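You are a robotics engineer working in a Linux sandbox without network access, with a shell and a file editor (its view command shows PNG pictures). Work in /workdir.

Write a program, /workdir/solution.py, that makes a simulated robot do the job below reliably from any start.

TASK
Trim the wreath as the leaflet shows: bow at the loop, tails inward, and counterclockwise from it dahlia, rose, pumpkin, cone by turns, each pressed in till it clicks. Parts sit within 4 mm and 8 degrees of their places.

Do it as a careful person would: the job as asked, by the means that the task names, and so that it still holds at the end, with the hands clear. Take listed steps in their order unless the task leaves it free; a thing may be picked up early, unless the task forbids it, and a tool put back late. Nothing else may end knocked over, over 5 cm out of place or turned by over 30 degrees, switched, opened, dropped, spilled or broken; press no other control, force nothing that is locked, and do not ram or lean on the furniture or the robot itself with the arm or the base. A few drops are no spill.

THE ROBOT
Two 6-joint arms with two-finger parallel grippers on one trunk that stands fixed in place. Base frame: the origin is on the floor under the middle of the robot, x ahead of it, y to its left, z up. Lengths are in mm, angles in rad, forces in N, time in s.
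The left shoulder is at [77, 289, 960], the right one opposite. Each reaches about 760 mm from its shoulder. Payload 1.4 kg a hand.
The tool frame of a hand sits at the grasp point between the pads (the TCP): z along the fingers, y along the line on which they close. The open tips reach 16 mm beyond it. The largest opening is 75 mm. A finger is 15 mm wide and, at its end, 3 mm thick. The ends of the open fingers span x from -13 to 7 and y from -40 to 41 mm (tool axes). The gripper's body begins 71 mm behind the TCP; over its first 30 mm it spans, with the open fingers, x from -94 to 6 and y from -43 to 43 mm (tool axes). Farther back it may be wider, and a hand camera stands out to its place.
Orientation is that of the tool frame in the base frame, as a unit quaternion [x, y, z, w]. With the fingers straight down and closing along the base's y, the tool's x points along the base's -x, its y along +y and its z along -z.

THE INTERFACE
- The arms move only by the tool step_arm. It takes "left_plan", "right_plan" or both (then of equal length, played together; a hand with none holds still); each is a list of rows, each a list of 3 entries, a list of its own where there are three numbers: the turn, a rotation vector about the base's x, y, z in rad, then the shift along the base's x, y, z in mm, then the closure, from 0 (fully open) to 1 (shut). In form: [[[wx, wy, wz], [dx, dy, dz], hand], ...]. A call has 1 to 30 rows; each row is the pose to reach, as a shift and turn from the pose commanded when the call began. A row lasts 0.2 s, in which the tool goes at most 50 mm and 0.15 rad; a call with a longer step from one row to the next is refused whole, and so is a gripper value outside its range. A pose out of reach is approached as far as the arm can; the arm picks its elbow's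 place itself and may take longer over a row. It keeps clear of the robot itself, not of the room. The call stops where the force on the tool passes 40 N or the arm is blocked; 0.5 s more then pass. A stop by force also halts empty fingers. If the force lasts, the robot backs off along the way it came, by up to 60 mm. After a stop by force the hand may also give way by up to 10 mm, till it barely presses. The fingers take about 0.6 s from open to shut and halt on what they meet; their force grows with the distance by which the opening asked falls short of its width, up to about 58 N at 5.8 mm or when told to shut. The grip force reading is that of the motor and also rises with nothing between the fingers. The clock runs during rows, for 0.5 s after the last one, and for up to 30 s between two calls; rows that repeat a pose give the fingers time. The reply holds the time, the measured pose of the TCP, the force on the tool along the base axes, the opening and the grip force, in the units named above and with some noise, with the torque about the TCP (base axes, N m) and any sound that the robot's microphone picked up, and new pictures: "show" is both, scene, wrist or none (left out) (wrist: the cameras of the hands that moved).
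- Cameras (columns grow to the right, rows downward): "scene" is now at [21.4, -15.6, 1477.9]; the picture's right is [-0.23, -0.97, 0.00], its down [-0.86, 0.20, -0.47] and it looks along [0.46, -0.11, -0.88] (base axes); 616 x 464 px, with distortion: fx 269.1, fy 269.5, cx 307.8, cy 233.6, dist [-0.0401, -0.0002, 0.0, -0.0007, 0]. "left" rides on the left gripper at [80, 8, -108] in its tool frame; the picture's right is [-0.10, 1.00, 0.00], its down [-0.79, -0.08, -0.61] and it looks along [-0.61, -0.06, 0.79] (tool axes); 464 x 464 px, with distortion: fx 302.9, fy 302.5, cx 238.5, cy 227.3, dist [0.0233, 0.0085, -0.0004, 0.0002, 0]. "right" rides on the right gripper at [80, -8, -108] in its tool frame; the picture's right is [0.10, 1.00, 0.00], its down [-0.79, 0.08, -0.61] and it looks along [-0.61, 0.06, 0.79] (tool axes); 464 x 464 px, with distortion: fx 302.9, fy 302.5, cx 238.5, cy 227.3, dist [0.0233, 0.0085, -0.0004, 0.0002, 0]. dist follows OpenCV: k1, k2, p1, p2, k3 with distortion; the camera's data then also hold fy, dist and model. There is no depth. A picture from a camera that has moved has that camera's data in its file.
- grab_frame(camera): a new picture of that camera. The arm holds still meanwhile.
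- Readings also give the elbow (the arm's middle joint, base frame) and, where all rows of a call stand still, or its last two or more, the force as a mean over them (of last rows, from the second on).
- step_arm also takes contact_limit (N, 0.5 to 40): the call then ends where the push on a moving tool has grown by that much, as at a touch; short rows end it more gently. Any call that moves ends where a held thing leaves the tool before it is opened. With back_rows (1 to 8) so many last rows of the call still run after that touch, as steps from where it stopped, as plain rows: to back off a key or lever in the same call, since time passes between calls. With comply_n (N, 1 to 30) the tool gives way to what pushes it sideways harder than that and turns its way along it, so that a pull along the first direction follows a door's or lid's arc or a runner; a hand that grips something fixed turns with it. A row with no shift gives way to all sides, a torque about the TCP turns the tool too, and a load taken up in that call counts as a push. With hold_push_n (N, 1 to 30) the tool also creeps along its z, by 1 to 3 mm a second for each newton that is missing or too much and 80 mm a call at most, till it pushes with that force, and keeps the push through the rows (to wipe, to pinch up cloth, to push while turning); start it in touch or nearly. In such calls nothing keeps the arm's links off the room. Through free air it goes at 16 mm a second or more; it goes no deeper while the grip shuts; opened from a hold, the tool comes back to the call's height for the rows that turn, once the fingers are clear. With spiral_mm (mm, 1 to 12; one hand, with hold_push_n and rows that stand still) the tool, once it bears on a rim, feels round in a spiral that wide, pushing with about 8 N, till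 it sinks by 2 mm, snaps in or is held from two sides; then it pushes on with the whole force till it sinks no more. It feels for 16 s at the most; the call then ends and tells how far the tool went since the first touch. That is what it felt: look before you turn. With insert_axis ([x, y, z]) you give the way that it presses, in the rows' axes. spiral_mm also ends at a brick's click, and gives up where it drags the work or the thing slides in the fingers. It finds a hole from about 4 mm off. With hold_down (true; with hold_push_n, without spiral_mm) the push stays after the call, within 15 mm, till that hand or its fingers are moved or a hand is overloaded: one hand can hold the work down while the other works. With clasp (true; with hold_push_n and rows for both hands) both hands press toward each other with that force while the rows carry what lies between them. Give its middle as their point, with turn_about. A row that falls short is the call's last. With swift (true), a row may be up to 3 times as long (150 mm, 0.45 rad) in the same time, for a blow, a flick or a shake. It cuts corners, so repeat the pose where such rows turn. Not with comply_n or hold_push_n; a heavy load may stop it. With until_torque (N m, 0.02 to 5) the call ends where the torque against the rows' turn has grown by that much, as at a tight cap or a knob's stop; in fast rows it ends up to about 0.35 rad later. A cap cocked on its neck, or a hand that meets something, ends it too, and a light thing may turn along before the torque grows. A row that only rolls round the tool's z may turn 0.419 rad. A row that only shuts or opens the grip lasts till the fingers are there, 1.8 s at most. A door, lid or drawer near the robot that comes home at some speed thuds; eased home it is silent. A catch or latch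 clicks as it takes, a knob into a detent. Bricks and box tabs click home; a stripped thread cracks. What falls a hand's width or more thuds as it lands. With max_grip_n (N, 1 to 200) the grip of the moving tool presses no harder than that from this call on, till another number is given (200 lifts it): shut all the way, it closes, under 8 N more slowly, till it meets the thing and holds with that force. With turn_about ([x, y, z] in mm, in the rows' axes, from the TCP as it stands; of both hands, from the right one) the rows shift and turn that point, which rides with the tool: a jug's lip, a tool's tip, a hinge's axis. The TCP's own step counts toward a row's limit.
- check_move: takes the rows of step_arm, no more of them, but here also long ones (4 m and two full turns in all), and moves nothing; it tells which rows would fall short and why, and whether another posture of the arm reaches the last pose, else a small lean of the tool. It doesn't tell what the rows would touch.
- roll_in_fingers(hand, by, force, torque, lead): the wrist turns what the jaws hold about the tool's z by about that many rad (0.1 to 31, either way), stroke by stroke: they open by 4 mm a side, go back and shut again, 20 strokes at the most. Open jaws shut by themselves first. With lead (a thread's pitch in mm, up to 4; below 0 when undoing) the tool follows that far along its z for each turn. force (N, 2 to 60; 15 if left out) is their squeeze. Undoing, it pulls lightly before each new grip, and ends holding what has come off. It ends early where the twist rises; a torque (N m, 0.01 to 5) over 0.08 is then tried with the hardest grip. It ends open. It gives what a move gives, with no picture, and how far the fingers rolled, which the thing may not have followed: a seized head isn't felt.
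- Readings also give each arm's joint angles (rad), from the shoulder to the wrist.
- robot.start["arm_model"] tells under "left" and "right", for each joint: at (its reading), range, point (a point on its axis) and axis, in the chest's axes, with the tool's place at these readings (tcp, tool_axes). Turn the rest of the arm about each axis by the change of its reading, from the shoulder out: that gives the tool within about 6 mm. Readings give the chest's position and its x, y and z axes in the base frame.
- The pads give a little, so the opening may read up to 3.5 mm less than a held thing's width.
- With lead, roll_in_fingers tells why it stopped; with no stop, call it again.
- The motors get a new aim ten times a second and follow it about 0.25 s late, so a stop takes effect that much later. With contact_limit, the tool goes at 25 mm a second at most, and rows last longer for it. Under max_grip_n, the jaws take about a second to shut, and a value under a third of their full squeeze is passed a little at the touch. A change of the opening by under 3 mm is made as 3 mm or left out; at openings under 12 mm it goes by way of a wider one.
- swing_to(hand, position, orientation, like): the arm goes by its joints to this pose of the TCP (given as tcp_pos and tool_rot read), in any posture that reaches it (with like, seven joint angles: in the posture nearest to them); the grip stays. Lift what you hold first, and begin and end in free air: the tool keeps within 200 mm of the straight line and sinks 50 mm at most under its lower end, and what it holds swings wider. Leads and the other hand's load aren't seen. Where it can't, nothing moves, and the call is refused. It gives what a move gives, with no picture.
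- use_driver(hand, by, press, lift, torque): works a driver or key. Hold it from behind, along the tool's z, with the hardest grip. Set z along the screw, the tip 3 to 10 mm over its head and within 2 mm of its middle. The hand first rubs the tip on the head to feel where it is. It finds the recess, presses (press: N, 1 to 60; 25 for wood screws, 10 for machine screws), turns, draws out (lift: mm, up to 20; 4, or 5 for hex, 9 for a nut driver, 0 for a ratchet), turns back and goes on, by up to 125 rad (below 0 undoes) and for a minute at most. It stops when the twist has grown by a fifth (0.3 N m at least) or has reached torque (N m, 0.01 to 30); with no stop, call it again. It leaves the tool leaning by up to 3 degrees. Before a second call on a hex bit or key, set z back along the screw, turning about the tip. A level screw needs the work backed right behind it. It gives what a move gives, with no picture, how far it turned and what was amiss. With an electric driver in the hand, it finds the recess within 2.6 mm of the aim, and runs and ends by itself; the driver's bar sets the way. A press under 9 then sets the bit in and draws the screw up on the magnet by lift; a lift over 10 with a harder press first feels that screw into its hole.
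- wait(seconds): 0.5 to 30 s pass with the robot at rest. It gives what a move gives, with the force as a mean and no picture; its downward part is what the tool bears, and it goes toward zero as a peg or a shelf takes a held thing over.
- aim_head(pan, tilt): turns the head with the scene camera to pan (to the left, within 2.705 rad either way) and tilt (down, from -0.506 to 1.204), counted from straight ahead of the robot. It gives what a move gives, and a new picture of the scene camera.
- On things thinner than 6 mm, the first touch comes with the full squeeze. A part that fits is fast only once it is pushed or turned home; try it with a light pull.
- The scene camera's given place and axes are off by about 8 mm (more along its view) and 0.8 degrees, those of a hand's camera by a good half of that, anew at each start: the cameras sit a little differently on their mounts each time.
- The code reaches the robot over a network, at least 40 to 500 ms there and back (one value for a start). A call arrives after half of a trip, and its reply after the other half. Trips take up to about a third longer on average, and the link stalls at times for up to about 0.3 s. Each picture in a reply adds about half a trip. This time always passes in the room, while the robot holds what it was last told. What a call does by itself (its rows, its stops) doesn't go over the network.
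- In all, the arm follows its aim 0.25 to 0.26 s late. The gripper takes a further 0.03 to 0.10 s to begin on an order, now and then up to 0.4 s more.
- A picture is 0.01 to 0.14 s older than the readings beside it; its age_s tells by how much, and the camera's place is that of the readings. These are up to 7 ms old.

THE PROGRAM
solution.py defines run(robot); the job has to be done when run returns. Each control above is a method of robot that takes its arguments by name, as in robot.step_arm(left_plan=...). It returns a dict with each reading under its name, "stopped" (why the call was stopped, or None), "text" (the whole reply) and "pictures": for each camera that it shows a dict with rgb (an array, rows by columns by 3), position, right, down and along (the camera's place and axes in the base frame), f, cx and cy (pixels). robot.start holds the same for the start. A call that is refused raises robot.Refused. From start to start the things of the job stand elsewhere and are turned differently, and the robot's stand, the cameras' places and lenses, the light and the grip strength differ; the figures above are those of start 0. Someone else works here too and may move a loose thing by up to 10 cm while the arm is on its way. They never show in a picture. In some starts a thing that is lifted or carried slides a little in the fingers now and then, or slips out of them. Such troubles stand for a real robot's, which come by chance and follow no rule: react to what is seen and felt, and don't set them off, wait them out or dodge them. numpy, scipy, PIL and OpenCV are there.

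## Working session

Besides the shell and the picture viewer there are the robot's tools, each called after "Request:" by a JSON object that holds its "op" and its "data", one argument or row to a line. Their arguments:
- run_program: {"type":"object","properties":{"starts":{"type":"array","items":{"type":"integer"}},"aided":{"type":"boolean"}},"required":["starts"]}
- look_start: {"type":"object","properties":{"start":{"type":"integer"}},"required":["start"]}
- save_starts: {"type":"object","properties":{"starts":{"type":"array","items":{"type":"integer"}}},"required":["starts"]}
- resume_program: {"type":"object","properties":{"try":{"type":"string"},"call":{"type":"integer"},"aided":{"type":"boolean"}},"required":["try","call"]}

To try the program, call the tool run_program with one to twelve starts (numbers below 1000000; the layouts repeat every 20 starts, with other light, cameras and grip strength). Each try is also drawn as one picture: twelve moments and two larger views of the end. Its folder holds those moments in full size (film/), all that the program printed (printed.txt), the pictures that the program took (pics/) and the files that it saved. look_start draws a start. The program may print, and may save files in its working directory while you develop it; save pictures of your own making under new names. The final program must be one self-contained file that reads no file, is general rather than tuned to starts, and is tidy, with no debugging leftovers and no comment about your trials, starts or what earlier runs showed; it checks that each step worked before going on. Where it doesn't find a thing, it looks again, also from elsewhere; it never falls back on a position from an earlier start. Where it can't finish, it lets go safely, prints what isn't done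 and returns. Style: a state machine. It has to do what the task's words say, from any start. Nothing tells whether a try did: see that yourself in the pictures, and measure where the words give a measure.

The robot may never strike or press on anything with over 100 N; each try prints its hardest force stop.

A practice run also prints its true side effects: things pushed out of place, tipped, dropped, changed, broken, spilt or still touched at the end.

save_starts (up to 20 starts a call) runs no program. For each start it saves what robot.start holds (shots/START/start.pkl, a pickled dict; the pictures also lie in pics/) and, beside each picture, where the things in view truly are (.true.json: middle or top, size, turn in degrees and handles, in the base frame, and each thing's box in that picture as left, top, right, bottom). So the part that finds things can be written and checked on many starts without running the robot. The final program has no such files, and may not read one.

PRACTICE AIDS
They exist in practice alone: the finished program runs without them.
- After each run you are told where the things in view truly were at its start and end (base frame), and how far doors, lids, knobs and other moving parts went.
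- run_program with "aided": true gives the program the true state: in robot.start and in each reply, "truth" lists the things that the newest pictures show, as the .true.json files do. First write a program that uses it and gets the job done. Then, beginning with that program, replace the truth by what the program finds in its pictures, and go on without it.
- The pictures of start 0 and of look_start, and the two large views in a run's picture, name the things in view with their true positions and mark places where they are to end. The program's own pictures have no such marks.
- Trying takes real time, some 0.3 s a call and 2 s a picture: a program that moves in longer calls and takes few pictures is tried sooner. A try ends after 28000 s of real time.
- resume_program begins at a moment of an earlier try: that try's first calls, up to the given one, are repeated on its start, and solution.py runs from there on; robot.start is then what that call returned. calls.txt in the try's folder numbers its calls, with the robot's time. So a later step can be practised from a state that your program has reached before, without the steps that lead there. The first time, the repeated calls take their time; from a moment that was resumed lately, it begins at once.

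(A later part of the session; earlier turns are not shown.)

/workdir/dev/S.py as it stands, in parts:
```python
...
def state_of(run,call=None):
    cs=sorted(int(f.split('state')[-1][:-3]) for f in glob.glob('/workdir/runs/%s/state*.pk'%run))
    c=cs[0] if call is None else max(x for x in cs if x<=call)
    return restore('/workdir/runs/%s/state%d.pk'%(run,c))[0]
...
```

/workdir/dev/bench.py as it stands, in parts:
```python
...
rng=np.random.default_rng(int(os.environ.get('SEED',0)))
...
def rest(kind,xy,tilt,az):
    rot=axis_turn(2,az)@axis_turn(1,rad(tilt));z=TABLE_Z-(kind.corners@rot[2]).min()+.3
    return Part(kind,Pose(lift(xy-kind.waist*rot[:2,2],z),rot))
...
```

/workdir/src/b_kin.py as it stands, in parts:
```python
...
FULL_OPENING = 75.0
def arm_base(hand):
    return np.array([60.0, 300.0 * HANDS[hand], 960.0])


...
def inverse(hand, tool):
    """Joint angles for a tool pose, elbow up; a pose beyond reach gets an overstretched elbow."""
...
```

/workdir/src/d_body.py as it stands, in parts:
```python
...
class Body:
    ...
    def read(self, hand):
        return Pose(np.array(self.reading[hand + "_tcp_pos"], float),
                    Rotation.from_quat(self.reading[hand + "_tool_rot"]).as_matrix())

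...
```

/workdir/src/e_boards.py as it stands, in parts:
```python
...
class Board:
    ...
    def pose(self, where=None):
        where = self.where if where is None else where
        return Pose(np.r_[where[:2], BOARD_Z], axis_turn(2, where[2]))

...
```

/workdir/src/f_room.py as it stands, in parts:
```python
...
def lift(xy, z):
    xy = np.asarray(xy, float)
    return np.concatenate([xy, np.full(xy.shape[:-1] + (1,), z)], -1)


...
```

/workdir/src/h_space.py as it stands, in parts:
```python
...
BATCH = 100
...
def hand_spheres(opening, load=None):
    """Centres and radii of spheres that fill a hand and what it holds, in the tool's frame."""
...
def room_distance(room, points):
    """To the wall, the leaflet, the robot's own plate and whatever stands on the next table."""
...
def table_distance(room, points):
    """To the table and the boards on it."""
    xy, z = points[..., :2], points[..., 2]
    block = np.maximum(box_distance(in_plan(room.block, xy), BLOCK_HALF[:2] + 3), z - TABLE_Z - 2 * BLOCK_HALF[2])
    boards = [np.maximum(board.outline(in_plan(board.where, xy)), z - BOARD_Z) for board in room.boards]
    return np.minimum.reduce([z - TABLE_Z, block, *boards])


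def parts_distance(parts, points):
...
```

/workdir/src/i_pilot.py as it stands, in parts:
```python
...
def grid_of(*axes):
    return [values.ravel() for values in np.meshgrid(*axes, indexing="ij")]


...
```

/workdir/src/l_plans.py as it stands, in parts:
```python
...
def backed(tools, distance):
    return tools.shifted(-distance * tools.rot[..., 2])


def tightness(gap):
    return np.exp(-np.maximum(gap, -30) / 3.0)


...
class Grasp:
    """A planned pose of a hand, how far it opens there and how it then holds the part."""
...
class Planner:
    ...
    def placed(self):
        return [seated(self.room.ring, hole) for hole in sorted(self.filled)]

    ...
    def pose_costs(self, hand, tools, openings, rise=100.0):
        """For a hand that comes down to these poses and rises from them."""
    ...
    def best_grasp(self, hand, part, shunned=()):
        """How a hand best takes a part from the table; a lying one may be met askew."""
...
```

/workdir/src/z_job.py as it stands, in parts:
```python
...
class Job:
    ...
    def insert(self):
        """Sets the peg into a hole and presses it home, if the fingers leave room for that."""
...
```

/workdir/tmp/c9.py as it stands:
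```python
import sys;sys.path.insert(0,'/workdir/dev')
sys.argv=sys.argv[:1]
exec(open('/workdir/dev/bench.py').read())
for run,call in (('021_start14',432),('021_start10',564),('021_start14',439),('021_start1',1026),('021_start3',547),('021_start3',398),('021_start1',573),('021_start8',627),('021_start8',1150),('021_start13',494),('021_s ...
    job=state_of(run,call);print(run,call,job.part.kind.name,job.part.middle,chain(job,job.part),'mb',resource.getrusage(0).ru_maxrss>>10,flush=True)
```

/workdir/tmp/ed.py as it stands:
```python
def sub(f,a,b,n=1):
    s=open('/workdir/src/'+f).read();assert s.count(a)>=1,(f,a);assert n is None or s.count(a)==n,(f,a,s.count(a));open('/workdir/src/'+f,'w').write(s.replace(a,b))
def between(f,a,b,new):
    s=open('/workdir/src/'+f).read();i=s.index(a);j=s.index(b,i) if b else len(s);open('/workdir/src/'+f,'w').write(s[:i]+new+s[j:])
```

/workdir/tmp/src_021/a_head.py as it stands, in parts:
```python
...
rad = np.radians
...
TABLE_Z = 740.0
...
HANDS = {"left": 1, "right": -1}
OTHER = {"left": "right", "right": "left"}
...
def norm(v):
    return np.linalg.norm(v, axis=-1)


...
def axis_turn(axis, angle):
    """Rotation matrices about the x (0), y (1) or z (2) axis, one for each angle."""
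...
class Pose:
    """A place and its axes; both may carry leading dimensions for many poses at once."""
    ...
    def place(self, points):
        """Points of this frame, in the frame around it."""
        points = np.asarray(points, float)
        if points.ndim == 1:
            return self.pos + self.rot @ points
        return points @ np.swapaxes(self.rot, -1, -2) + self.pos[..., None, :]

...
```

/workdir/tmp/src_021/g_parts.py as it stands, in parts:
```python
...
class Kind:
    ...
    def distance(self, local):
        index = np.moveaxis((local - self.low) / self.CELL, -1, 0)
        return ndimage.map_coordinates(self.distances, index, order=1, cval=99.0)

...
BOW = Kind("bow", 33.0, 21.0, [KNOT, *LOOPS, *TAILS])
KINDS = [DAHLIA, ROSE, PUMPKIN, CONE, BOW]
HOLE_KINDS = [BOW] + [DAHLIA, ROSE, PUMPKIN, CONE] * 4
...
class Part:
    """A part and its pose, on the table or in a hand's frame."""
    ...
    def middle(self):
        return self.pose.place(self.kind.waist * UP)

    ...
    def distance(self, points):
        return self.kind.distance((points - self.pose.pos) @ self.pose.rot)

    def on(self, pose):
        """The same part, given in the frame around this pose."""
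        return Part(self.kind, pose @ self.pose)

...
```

View /workdir/tmp/m.png

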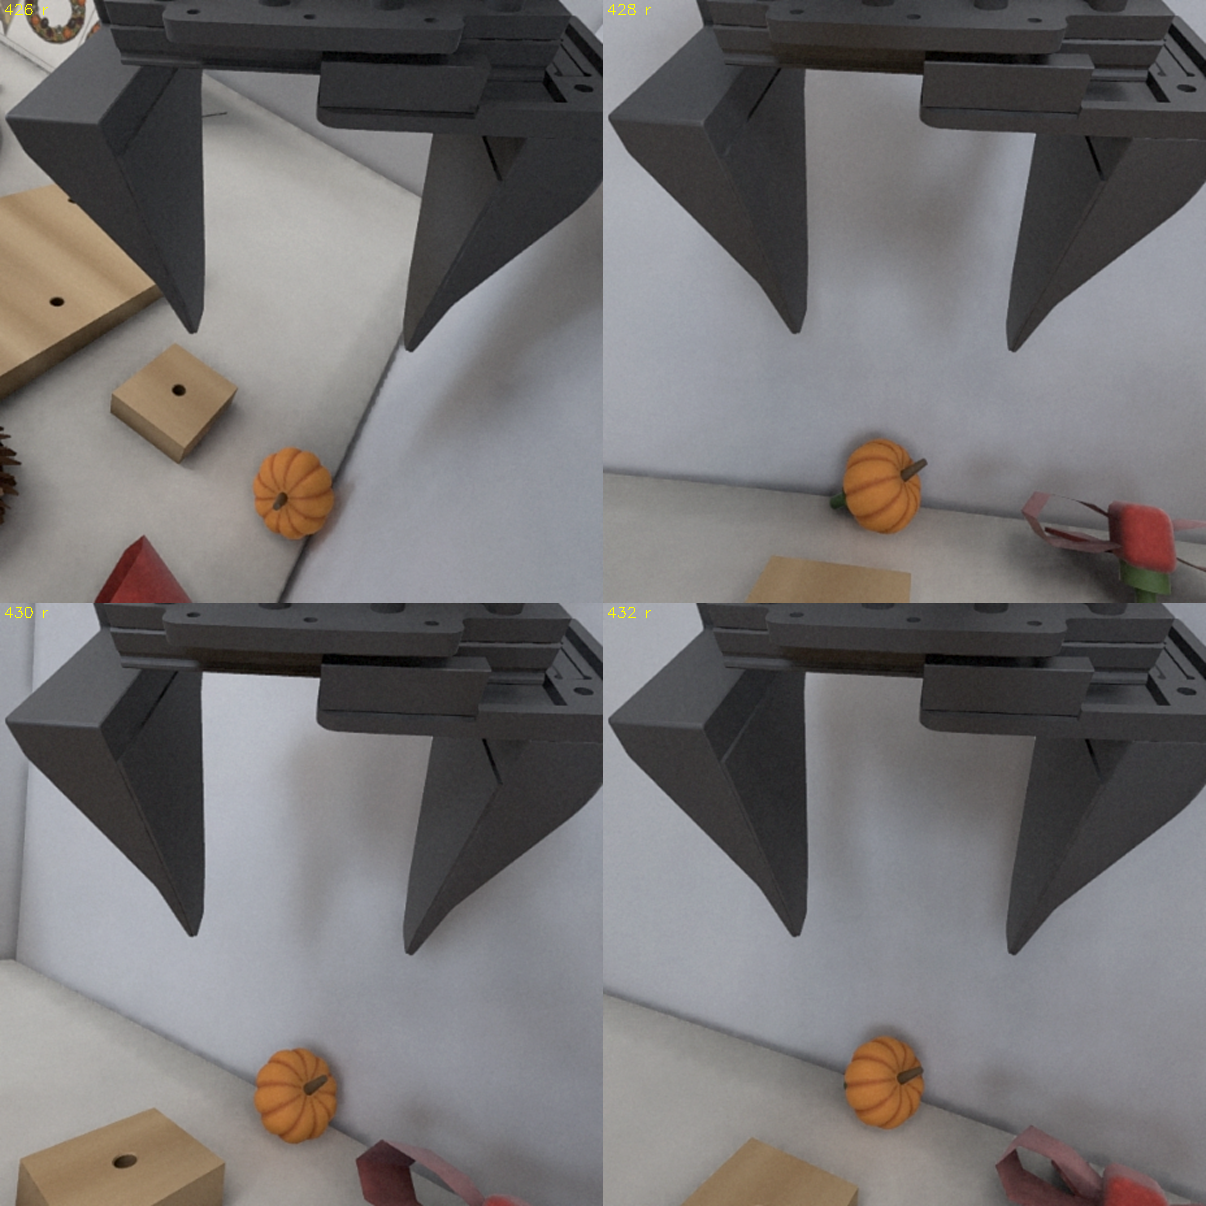

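```bash
cd /workdir && python3 - <<'E'
import sys;sys.path.insert(0,'tmp')
from ed import *
between('l_plans.py','        skews, rolls, shorts =','    def best_pass','''        skews, rolls, shorts = (([0], [0], [0.0]) if upright else (range(-90, 91, 15), [0], [0.0, 3.5, 8.0]) if kind.round
                                else (range(-15, 16, 15), range(-45, 46, 15), [0.0]))
        downward = (part.pose @ grips.tools).rot[:, 2, 2] < -0.1
        index, skew, roll, margin, short = grid_of(np.flatnonzero(downward & (grips.firm | (not upright))),
                                                   rad(skews), rad(rolls), [11.0, 20.0], shorts)
        least = onward[index] + (skew ** 2 + roll ** 2) / rad(35) ** 2 + short / 12 + (short / 8) ** 4
        least[~grips.firm[index] & (short > 5)] = np.inf
        best = Grasp(hand, part.pose, FULL_OPENING, kind.width, part, np.inf)
        for some in np.array_split(np.argsort(least), 1 + len(least) // (30 * BATCH)):
            if least[some[0]] >= best.cost:
                break
            tools, widths = part.pose @ grips.tools[index[some]], grips.widths[index[some]]
            rot = axis_turn(2, skew[some]) @ tools.rot @ axis_turn(0, roll[some])
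            tools = backed(Pose(backed(tools, -6.0).pos, rot), (6.0 + short - 14 * np.abs(np.sin(roll)))[some, None])
            openings = np.minimum(widths + margin[some], FULL_OPENING)
            costs = least[some] + self.pose_costs(hand, tools, openings)
            good = np.flatnonzero(costs < best.cost)
            centres, radii = hand_spheres(openings[good])
            costs[good] += tightness((part.distance(tools[good].place(centres)) - radii).min(1))
            for tool in shunned:
                costs[good] += np.exp(-(tools.gap(tool)[1] / 0.3) ** 2)[good] * (tools.gap(tool)[0] < 20)[good]
            i = costs.argmin()
            if costs[i] < best.cost:
                best = Grasp(hand, tools[i], openings[i], widths[i], part.on(tools[i].inverse()), costs[i])
        return best

''')
E
python3 tmp/c9.py
cat > dev/bench2.py <<'E'
"bench2.py N RUN...: best grasp for random poses that touch the wall, a board or the block, or lie at the front"
import sys;sys.path.insert(0,'/workdir/dev')
args=sys.argv[1:];sys.argv=sys.argv[:1]
exec(open('/workdir/dev/bench.py').read())
TILTS={'dahlia':[0,60,60,170],'rose':[0,66,66,159],'pumpkin':[57,57,112,135],'cone':[82,95,105],'bow':[2,25,25]}
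for run in args[1:]:
    job=state_of(run)
    if run[:3]=='016': upgrade16(job)
    room,pl=job.room,job.planner;pl.loose=[]
    for n in range(int(args[0])):
        kind=KINDS[rng.integers(5)];pl.filled={h for h,k in enumerate(HOLE_KINDS) if KINDS.index(k)<KINDS.index(kind)}
        while True:
            xy=rng.uniform([room.front+15,room.wall],[room.ring.where[0]+240,room.left-80])
            if rng.uniform()<0.35: xy[1]=room.wall+rng.uniform(15,60)
            tilt=rng.choice(TILTS[kind.name]);p=rest(kind,xy,tilt,rng.uniform(0,7))
            if kind is BOW:
                rot=axis_turn(2,rng.uniform(0,7))@axis_turn(0,rad(tilt)*rng.choice([-1,1]));p=Part(kind,Pose(lift(xy,TABLE_Z+.3-(kind.corners@rot[2]).min()),rot))
            c=p.pose.place(kind.corners);c[:,2]+=4
            gap=min((c[:,1]-room.wall).min(),table_distance(room,c+[0,0,0])[c[:,2]>750].min(),parts_distance(pl.placed(),c).min())
            if gap>0 and table_distance(room,c).min()>0 and room_distance(room,c).min()>0 and (gap<6 or xy[0]<room.front+40) and min(norm(xy-arm_base(h)[:2]) for h in HANDS)<700: break
        hand=min(HANDS,key=lambda h:norm(p.middle-arm_base(h)));t0=time.time();g=pl.best_grasp(hand,p)
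        if g.cost>1.5: g=min(g,pl.best_grasp(OTHER[hand],p),key=lambda e:e.cost)
        print(run,kind.name,'t%d'%tilt,p.middle[:2].round(),'wall %.0f front %.0f'%(p.middle[1]-room.wall,p.middle[0]-room.front),'ax',p.axis,'cost %.1f w%.0f (%.0fs)'%(g.cost,g.width,time.time()-t0),'<<<' if g.cost>6 else '',flush=True)
E
(SEED=1 python3 dev/bench2.py 25 021_start14 021_start10 021_start1 > tmp/o1 &) ; SEED=2 python3 dev/bench2.py 25 021_start13 021_start3 021_start8 > tmp/o2; sleep 20; cat tmp/o1 tmp/o2 | grep -c cost;  grep -h "<<<" tmp/o1 tmp/o2
```

```text
mb 183
021_start14 432 pumpkin [ 429.05 -415.42  757.2 ] ('Gr6.9 w41 P1.5 w41 P0.3 w41 seat 0.2 (5s)', np.int64(2)) mb 183
021_start10 564 cone [ 552.84 -379.97  759.07] ('Gr2.4 w15 P0.1 w41 seat 0.0 (3s)', np.int64(1)) mb 183
021_start14 439 pumpkin [211.08 288.55 760.36] ('Gl1.7 w41 P0.3 w41 seat 0.1 (3s)', np.int64(1)) mb 183
021_start1 1026 cone [ 263.06 -233.24  760.93] ('Gr1.4 w41 P0.5 w41 seat 0.2 (2s)', np.int64(1)) mb 183
021_start3 547 pumpkin [213.28 264.86 757.99] ('Gl2.0 w15 P0.3 w41 seat 0.2 (4s)', np.int64(1)) mb 183
021_start3 398 rose [367.49 386.2  750.08] ('Gl1.5 w15 P0.1 w38 seat 0.0 (3s)', np.int64(1)) mb 183
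021_start1 573 cone [ 707.79 -360.01  766.  ] ('Gr0.2 w41 seat 0.1 (1s)', np.int64(0)) mb 183
021_start8 627 cone [ 638.36 -448.31  757.4 ] ('Gr1.4 w41 P1.5 w41 P0.2 w41 seat 0.0 (5s)', np.int64(2)) mb 183
021_start8 1150 bow [ 457.87 -525.16  767.32] ('Gr5.3 w21 P1.2 w53 seat 0.9 (1s)', np.int64(1)) mb 183
021_start13 494 pumpkin [ 576.84 -213.76  760.97] ('Gr1.6 w41 P1.0 w41 seat 0.2 (2s)', np.int64(1)) mb 183
021_start14 751 cone [ 345.32 -292.16  761.03] ('Gr1.3 w41 P1.4 w15 P0.1 w41 seat 0.1 (3s)', np.int64(2)) mb 183
021_start14 1041 bow [ 324.78 -384.03  768.82] ('Gr2.7 w37 P3.1 w15 P1.8 w53 seat 1.3 (1s)', np.int64(2)) mb 183
150
021_start8 rose t66 [ 699. -559.] wall 23 front 455 ax [0.82 0.39 0.41] cost inf w38 (1s) <<<
```

```bash
cd /workdir && ls && wc -l src/*
```

```text
dev
pics
runs
shots
solution.py
src
start0
tmp
   111 src/a_head.py
   136 src/b_kin.py
    63 src/c_cam.py
   117 src/d_body.py
   221 src/e_boards.py
   149 src/f_room.py
   117 src/g_parts.py
    98 src/h_space.py
   107 src/i_pilot.py
   261 src/j_sight.py
   120 src/k_eyes.py
    71 src/k_spot.py
   265 src/l_plans.py
   119 src/m_insert.py
   399 src/z_job.py
  2354 total
```

```bash
cd /workdir && cat src/z_job.py
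```

```text
# ---------------------------------------------------------------- the job, as a state machine

LEAST_LIKENESS = 200.0
MOST_ROUNDS = 18
MOST_SETBACKS = 60


class Job:
    """Each state is a method that returns the next state, or None at the end."""

    def __init__(self, robot):
        self.body = Body(robot)
        self.pilot = Pilot(self.body)
        self.room = self.calibration = self.planner = self.scene = self.places = None
        self.whites = {}
        self.part = self.hand = self.hole = self.handover = self.in_hand = None
        self.rounds = dict.fromkeys(KINDS, 0)
        self.duds, self.tried, self.missed, self.silent = [], [], [], []
        self.handlings = self.misses = self.setbacks = 0

    def run(self, state):
        while state is not None:
            checkpoint(self, state)  #dev
            try:
                state = state()
            except (Setback, ValueError, IndexError) as setback:
                print(f"Setback: {setback}.")
                note("SETBACK", setback, "" if isinstance(setback, Setback) else traceback.format_exc())  #dev
                self.setbacks += 1
                state = self.recover if self.setbacks < MOST_SETBACKS + 4 else None
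        self.report()

    def survey(self):
        """Finds the ring and what stands round it."""
        for hand in HANDS:
            self.park(hand)
        for pan, tilt in ((0.0, 1.0), (0.0, 0.85), (0.25, 1.1), (-0.25, 1.1)):
            self.scene = View("scene", self.body.call("aim_head", pan=pan, tilt=tilt)["pictures"]["scene"])
            self.room = self.pilot.room = find_room(self.scene)
            if self.room is not None:
                return self.calibrate
        return None

    def calibrate(self):
        """Learns from the holes how the arms and cameras truly stand."""
        room = self.room
        self.calibration = Calibration(self.body.models, room.boards)
        pixels = self.scene.project(self.calibration.holes())
        for hand in HANDS:
            views, counts = [], []
            for q in calibration_tour(self.pilot, hand):
                if self.pilot.travel(hand, q):
                    views.append(self.body.look(hand))
                    counts.append(len(self.calibration.add(views[-1])))
            note("holes", counts)  #dev
            if np.count_nonzero(counts) < max(3, 0.6 * len(counts)):
                raise Setback("the ring's holes aren't where they seemed to be")
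            self.calibration.add_fingertips(views)
            self.whites[hand] = table_colour([self.body.repose(view) for view in views], room.ring)
            self.park(hand)
        self.calibration.digest()
        self.scene.pose = trued_pose(self.scene, pixels, self.calibration.holes())
        self.whites["scene"] = table_colour([self.scene], room.ring)
        again = find_room(self.scene) or room
        room.block, room.leaflet, room.wall, room.front = again.block, again.leaflet, again.wall, again.front
        self.planner, self.places = Planner(self.pilot), [board.where for board in room.boards]
        return self.choose

    def choose(self):
        """Looks over the table and settles on the next part."""
        self.overlook()
        if not self.due():
            return None
        self.planner.loose = self.likely_parts(self.scene)
        return self.examine if self.settle_on(self.planner.loose) else self.search

    def search(self):
        """Looks for a missing part from close by, all over the table."""
        self.room.front = GRID_X[0]
        for hand in HANDS:
            for q in search_tour(self.pilot, hand):
                if self.pilot.travel(hand, q) and self.settle_on(self.likely_parts(self.body.look(hand))):
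                    self.park(OTHER[self.hand])
                    return self.examine
            self.park(hand)
        self.rounds[self.due()[0]] += MOST_ROUNDS // 3
        return self.choose

    def examine(self):
        """Finds how the part and its near neighbours lie, from close looks."""
        planner, sights = self.planner, []
        for count, q in enumerate(close_views(planner, self.hand, self.part.middle)):
            self.travel(self.hand, q)
            sights.append(self.sight(self.hand))
            if count:
                fit, score = self.seek_on_table(self.part, sights)
                directions = np.array([sight.camera.pos for sight in sights]) - fit.part.middle
                if score < 0 or fit.stem > 15 and angle_between(directions[:, None], directions).max() > rad(40):
                    break
        note("EXAMINE", self.part.kind.name, self.hand, fit.part.middle, "tilt", np.degrees(angle_between(fit.part.axis, UP)), "score", score, "head", fit.head, "stem", fit.stem, "true", truth_near(self.part.kind, fit.part.middle))  #dev
        if score < LEAST_LIKENESS or (fit.stem < 6 and fit.head < 0.4):
            self.duds.append(self.part)
            raise Setback(f"no {self.part.kind.name} is where one seemed to be")
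        self.part = fit.part
        self.hole = planner.hole_of(self.part)
        if self.hole is not None:
            return self.press_home
        for i, other in enumerate(planner.loose):
            if norm(other.middle - self.part.middle) < (85 if other.kind.round and self.part.kind.round else 120):
                fit, score = self.seek_on_table(other, sights)
                planner.loose[i] = fit.part if score > LEAST_LIKENESS else other
        return self.pick

    def pick(self):
        body, hand, part = self.body, self.hand, self.part
        grasp = self.planner.best_grasp(hand, part, self.missed)
        if grasp.cost > 1.5:
            grasp = min(grasp, self.planner.best_grasp(OTHER[hand], part, self.missed), key=lambda each: each.cost)
        hand = self.hand = grasp.hand
        note("GRASP", hand, "cost", grasp.cost, grasp.tool.pos, "z", grasp.tool.rot[:, 2] * 10, "open", grasp.opening, "axis in hand", grasp.held.axis * 10)  #dev
        if not np.isfinite(grasp.cost):
            raise Setback(f"the {part.kind.name} is out of reach")
        self.missed.append(grasp.tool)
        self.park(OTHER[hand])
        body.grip(hand, grasp.opening)
        self.travel(hand, body.models[hand].joints(lifted(grasp.tool, grasp.opening)))
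        sight = self.sight(hand)
        shown = likeness(part, sight)[0]
        note("  last look", shown)  #dev
        if shown < 0 and sum(same_place(part, other) for other in self.tried) < 2:
            raise Setback(f"the {part.kind.name} is no longer there")
        if body.straight(hand, grasp.tool, pace=0.4) or body.settle(hand, grasp.tool, 1.2, tries=2) > 5:
            raise Setback(f"the way to the {part.kind.name} is blocked")
        self.close_on(hand, grasp, part.on(body.tool(hand).inverse()))
        start = body.tool(hand)
        if body.straight(hand, start.shifted(28 * UP), pace=0.4) or body.tool(hand).pos[2] < start.pos[2] + 12:
            body.straight(hand, start, pace=0.4)
            self.release(hand)
            raise Setback(f"the {part.kind.name} is stuck")
        self.rise(hand)
        self.missed.pop()
        return self.inspect

    def inspect(self):
        """Measures with both hands' cameras how the part sits in the fingers."""
        body, hand, other = self.body, self.hand, OTHER[self.hand]
        middle = lift(self.room.ring.where[:2], PASS_Z)
        self.park(other)
        tool, held = Pose(middle, leaning(outward(hand, middle), rad(35))), self.pilot.loads[hand]
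        self.travel(hand, body.models[hand].joints(lifted(tool, body.width(hand), held)))
        sights = [self.sight(hand, hand)]
        for attempt in range(3):
            q = side_view(self.pilot, hand, sights)
            if q is not None and self.pilot.travel(other, q):
                sights.append(self.sight(other, hand))
            fit, score = seek_part(held.kind, sights, held.middle, 12.0, expected=held)
            note("INSPECT", hand, "w", body.width(hand), "middle", fit.part.middle, "axis", fit.part.axis * 10, "tip moved", fit.part.pose.pos - held.pose.pos, "score", score, "head", fit.head, "stem", fit.stem, "doubt", np.degrees(fit.tilt_doubt), fit.place_doubt)  #dev
            held = self.pilot.loads[hand] = fit.part
            if fit.tilt_doubt < rad(2.2) and fit.stem > 20:
                break
        self.check_load(hand)
        self.in_hand = seen_in_hand(held, sights[0])
        firm = body.width(hand) > 0.7 * held.kind.width
        cost = self.planner.best_seat(hand, held)[0] + 1.5 * self.misses if firm else np.inf
        note("  seat cost", cost)  #dev
        if cost > 1.5 and self.handlings < 5:
            self.handover = self.planner.best_pass(hand, held)
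            if self.handover is not None and self.handover[1].cost + PASS_COST < cost:
                return self.hand_over
        return self.insert if cost < 6 else self.lay_down

    def hand_over(self):
        """Passes the part to the other hand, which takes it in a better grip."""
        body, giver, (tool, grasp) = self.body, self.hand, self.handover
        taker = grasp.hand
        note("PASS", giver, "cost", grasp.cost, "width", grasp.width, "axis in taker", grasp.held.axis * 10, "giver z", tool.rot[:, 2] * 10, "taker z", grasp.tool.rot[:, 2] * 10)  #dev
        self.handlings += 1
        self.park(taker)
        self.travel(giver, body.models[giver].joints(tool))
        body.grip(taker, grasp.opening)
        self.travel(taker, body.models[taker].joints(backed(body.tool(giver) @ tool.inverse() @ grasp.tool, 55)))
        giving = body.tool(giver)
        goal = giving @ tool.inverse() @ grasp.tool
        body.settle(taker, backed(goal, 55), 1.5, tries=1)
        try:
            stopped = body.straight(taker, goal, pace=0.3) or body.settle(taker, goal, 1.2, tries=3) > 4
            note("  giver pushed", body.tool(giver).gap(giving)[0])  #dev
            if stopped or body.tool(giver).gap(giving)[0] > 5:
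                raise Setback("the hands met")
            self.check_load(giver)
            self.close_on(taker, grasp, self.pilot.loads[giver].on(body.tool(taker).inverse() @ body.tool(giver)))
            body.grip(giver, body.width(giver) + 12)
            self.pilot.loads[giver], self.hand, self.misses = None, taker, 0
        finally:
            empty = OTHER[self.hand]
            body.straight(empty, backed(body.tool(empty), 55), pace=0.4)
        self.check_load(taker)
        return self.inspect

    def insert(self):
        """Sets the peg into a hole and presses it home, if the fingers leave room for that."""
        body, hand, ring = self.body, self.hand, self.room.ring
        self.park(OTHER[hand])
        held = self.pilot.loads[hand]
        cost, hole, rot = self.planner.best_seat(hand, held)
        rot = rot @ held.pose.rot.T
        note("SEAT", hole, "cost", cost, "z", rot[:, 2] * 10)  #dev
        self.travel(hand, hole_view(self.planner, hand, Pose(ring.holes()[hole] - rot @ held.pose.pos, rot), ring.holes()[hole]))
        sight = self.sight(hand, hand)
        before = ring.holes()[hole]  #dev
        self.calibration.relocate(ring, ring.where, 2.5)
        seen = self.calibration.add(sight.view, needed=4.0)
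        self.calibration.digest()
        slid = norm(seen_in_hand(held, sight) - self.in_hand).max()
        note("  holes", seen, hole in seen, "moved", ring.holes()[hole] - before, "slid", slid)  #dev
        if not any(seen < len(HOLE_KINDS)):
            raise Setback("the ring's holes aren't where they were")
        if slid > 2.0 + self.handlings / 2:
            raise Setback(f"the {held.kind.name} has slid in the fingers")
        tool = Pose(ring.holes()[hole] - rot @ held.pose.pos, rot)
        self.travel(hand, body.models[hand].joints(lifted(tool, body.width(hand), held)))
        if body.straight(hand, tool.shifted(12 * UP), pace=0.5):
            raise Setback("the way to the hole is blocked")
        insertion = Insertion(body, hand, held, rot, ring.holes()[hole])
        if not any(insertion.peck() for attempt in range(10)):
            insertion.withdraw()
            self.misses += 1
            raise Setback(f"the {held.kind.name} didn't find its hole")
        room = self.planner.finger_room(tool.shifted(-PEG_LENGTH * UP), body.width(hand))
        insertion.lower(room)
        clicked = room > 1.5 and norm(held.middle) < 25 and insertion.press([22.0, 28.0], [0.15, 0.27], -PEG_LENGTH)
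        note("DONE" if clicked else "SET", hole, "pecks", len(insertion.touches) + 1, "room", room, "tip", insertion.offset())  #dev
        self.release(hand)
        self.part = seated(ring, hole)
        if clicked:
            self.planner.filled.add(hole)
        return self.choose if clicked else self.examine

    def press_home(self):
        """Presses with the fingertips on a part that stands in its hole."""
        body, kind = self.body, self.part.kind
        crown, opening = self.part.pose.place(kind.corners[:, 2].max() * UP), 14.0 * kind.round
        hand, tool = self.planner.best_press(crown, opening)
        note("TAMP", hand, crown, "z", tool.rot[:, 2] * 10)  #dev
        self.park(OTHER[hand])
        body.grip(hand, opening)
        self.travel(hand, body.models[hand].joints(lifted(tool.shifted(15 * UP), opening)))
        touch = Touch(body, hand, FINGER_END, tool.rot, crown)
        for height in (12.0, 7.0, 7.0):
            touch.go(touch.joints([0.0, 0.0], height))
        touch.push(1.5, sink=8.0)
        clicked = touch.press([22.0, 29.0], [0.0, 0.07, 0.14], 12.0)
        note("DONE" if clicked else "SILENT", self.hole)  #dev
        self.rise(hand)
        self.silent = [hole for hole in self.silent if hole != self.hole] if clicked else self.silent + [self.hole]
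        if clicked or self.silent.count(self.hole) > 2:
            self.planner.filled.add(self.hole)
            return self.choose
        self.hand = hand
        body.grip(hand, FULL_OPENING)
        return self.examine

    def lay_down(self):
        """Lets go of the part on the table inside the ring."""
        body, hand = self.body, self.hand
        held = self.pilot.loads[hand]
        places = lift(self.room.ring.where[:2] + square_grid(32.0, 32.0).reshape(-1, 2), TABLE_Z)
        crowding = tightness(parts_distance(self.planner.loose, places + 20 * UP) - 35) + norm(places - places[4]) / 50
        swing, lean = grid_of(rad(np.arange(-180, 180, 20)), rad(np.arange(-30, 51, 10)))
        rot = leaning(swing, lean)
        lowest = (held.pose.place(held.kind.corners) @ rot[:, 2].T).min(0)
        tools = Pose(places[crowding.argmin()] - apply(rot, held.middle) * [1, 1, 0] + np.outer(2 - lowest, UP), rot)
        tool = tools[(self.planner.pose_costs(hand, tools, body.width(hand) + 10) - rot[:, 2] @ held.axis).argmin()]
        self.park(OTHER[hand])
        self.travel(hand, body.models[hand].joints(lifted(tool, body.width(hand), held)))
        body.straight(hand, tool, pace=0.4)
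        self.release(hand)
        return self.choose

    def recover(self):
        """Brings the hands into the free air and goes on with what they still hold."""
        self.body.call("wait", seconds=0.5)
        for hand in HANDS:
            if self.body.width(hand) < 3:
                self.pilot.loads[hand] = None
            self.rise(hand)
        if self.planner is None:
            return self.survey if self.setbacks < 4 else None
        if self.pilot.loads[self.hand or "left"] is None:
            return self.choose
        self.handlings += 1
        if self.handlings > 6 or self.setbacks >= MOST_SETBACKS:
            return self.lay_down
        self.overlook()
        return self.inspect

    def report(self):
        filled = self.planner.filled if self.planner else set()
        for hole, kind in enumerate(HOLE_KINDS):
            if hole not in filled or hole in self.silent:
                print(f"Not done: the {kind.name} at hole {hole}", "didn't click." if hole in filled else "isn't in.")
        print(f"{len(filled - set(self.silent))} of {len(HOLE_KINDS)} parts have clicked home.")

    # Steps that the states share.

    def due(self):
        """The kinds that are still to be done, in the leaflet's order."""
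        return [kind for kind in KINDS
                if self.planner.free_holes(kind) and self.rounds[kind] < MOST_ROUNDS and self.setbacks < MOST_SETBACKS]

    def overlook(self):
        """Takes a new picture of the table, clear of the arms, and follows any board that has been moved."""
        for hand in HANDS:
            self.park(hand)
        view = View("scene", self.body.call("grab_frame", camera="scene")["pictures"]["scene"])
        view.pose = self.scene.pose
        for board, place in zip(self.room.boards, self.places):
            where = traced(board, place, self.scene, view)
            if norm((where - board.where) * [1, 1, 130]) > 7:
                note("BOARD MOVED", where - board.where)  #dev
                self.calibration.relocate(board, where, 4.0)
        self.scene, self.places = view, [board.where for board in self.room.boards]

    def likely_parts(self, view):
        """The loose parts that a picture shows, as many of each kind as are missing."""
        planner = self.planner
        spots = spot_parts(view, self.whites[view.camera], self.room, planner.sockets(), planner.placed())
        for spot in spots:
            spot.score -= 0.3 * sum(same_place(spot.part, dud) for dud in self.duds)
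        spots = sorted((spot for spot in spots if spot.score > 0.3), key=lambda spot: -spot.score)
        note("spots", [(s.part.middle[:2].round().tolist(), round(float(s.score), 2)) for s in spots if s.part.kind is self.due()[0]][:6])  #dev
        return [part for kind in KINDS for part in
                [spot.part for spot in spots if spot.part.kind is kind][:len(planner.free_holes(kind))]]

    def settle_on(self, parts):
        """Chooses the part of the due kind that has given least trouble; tells whether there is one."""
        candidates = [part for part in parts if [part.kind] == self.due()[:1]]
        if candidates:
            self.part = min(candidates, key=lambda part: sum(same_place(part, other) for other in self.tried))
            self.planner.loose = [part for part in self.planner.loose if not same_place(part, self.part)]
            self.tried.append(self.part)
            self.hand = min(HANDS, key=lambda hand: norm(self.part.middle - arm_base(hand)))
            self.rounds[self.part.kind] += 1
            self.handlings = self.misses = 0
        return bool(candidates)

    def sight(self, hand, holder=None):
        """A look with a hand's camera at the table, or at what a hand holds."""
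        view = self.body.look(hand)
        hands = [(self.body.tool(each), self.body.width(each)) for each in (HANDS if holder else [hand])]
        if holder is None:
            return Sight(view, self.whites[hand], hands)
        return Sight(view, self.whites[hand], hands, self.body.tool(holder), 0.3 if holder == hand else 1.2)

    def seek_on_table(self, part, sights):
        seat = seated(self.room.ring, 0)
        expected = seat if part.kind is BOW and norm(part.middle - seat.middle) < 45 else None
        return seek_part(part.kind, sights, lift(part.middle[:2], 774.0), [24.0, 24.0, 21.0], self.planner.sockets(), expected)

    def check_load(self, hand):
        if self.pilot.loads[hand] is not None and self.body.width(hand) < 3:
            raise Setback(f"the {self.pilot.loads[hand].kind.name} has slipped out of the fingers")

    def travel(self, hand, q):
        arrived = self.pilot.travel(hand, q)
        self.check_load(hand)
        if not arrived:
            raise Setback(f"the {hand} hand didn't get through")

    def park(self, hand):
        if not self.pilot.rest(hand):
            raise Setback(f"the {hand} hand didn't get to its rest")
        if self.pilot.loads[hand] is None:
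            self.body.grip(hand, FULL_OPENING)

    def rise(self, hand):
        tool = self.body.tool(hand)
        goal = lifted(tool, self.body.width(hand), self.pilot.loads[hand])
        if tool.gap(goal)[0] > 4:
            self.body.straight(hand, goal, pace=0.4)
        self.check_load(hand)

    def close_on(self, hand, grasp, held):
        width = self.body.grip(hand, 0.0)
        if not 0.35 * grasp.width < width < grasp.width + 18:
            self.body.grip(hand, grasp.opening)
            raise Setback(f"the fingers missed the {held.kind.name}")
        self.pilot.loads[hand] = Part(held.kind, held.pose.shifted([0.0, grasp.held.middle[1] - held.middle[1], 0.0]))

    def release(self, hand):
        self.body.grip(hand, self.body.width(hand) + 9)
        self.pilot.loads[hand] = None
        self.rise(hand)
        self.body.grip(hand, FULL_OPENING)


def run(robot):
    job = Job(robot)
    job.run(job.survey)
```

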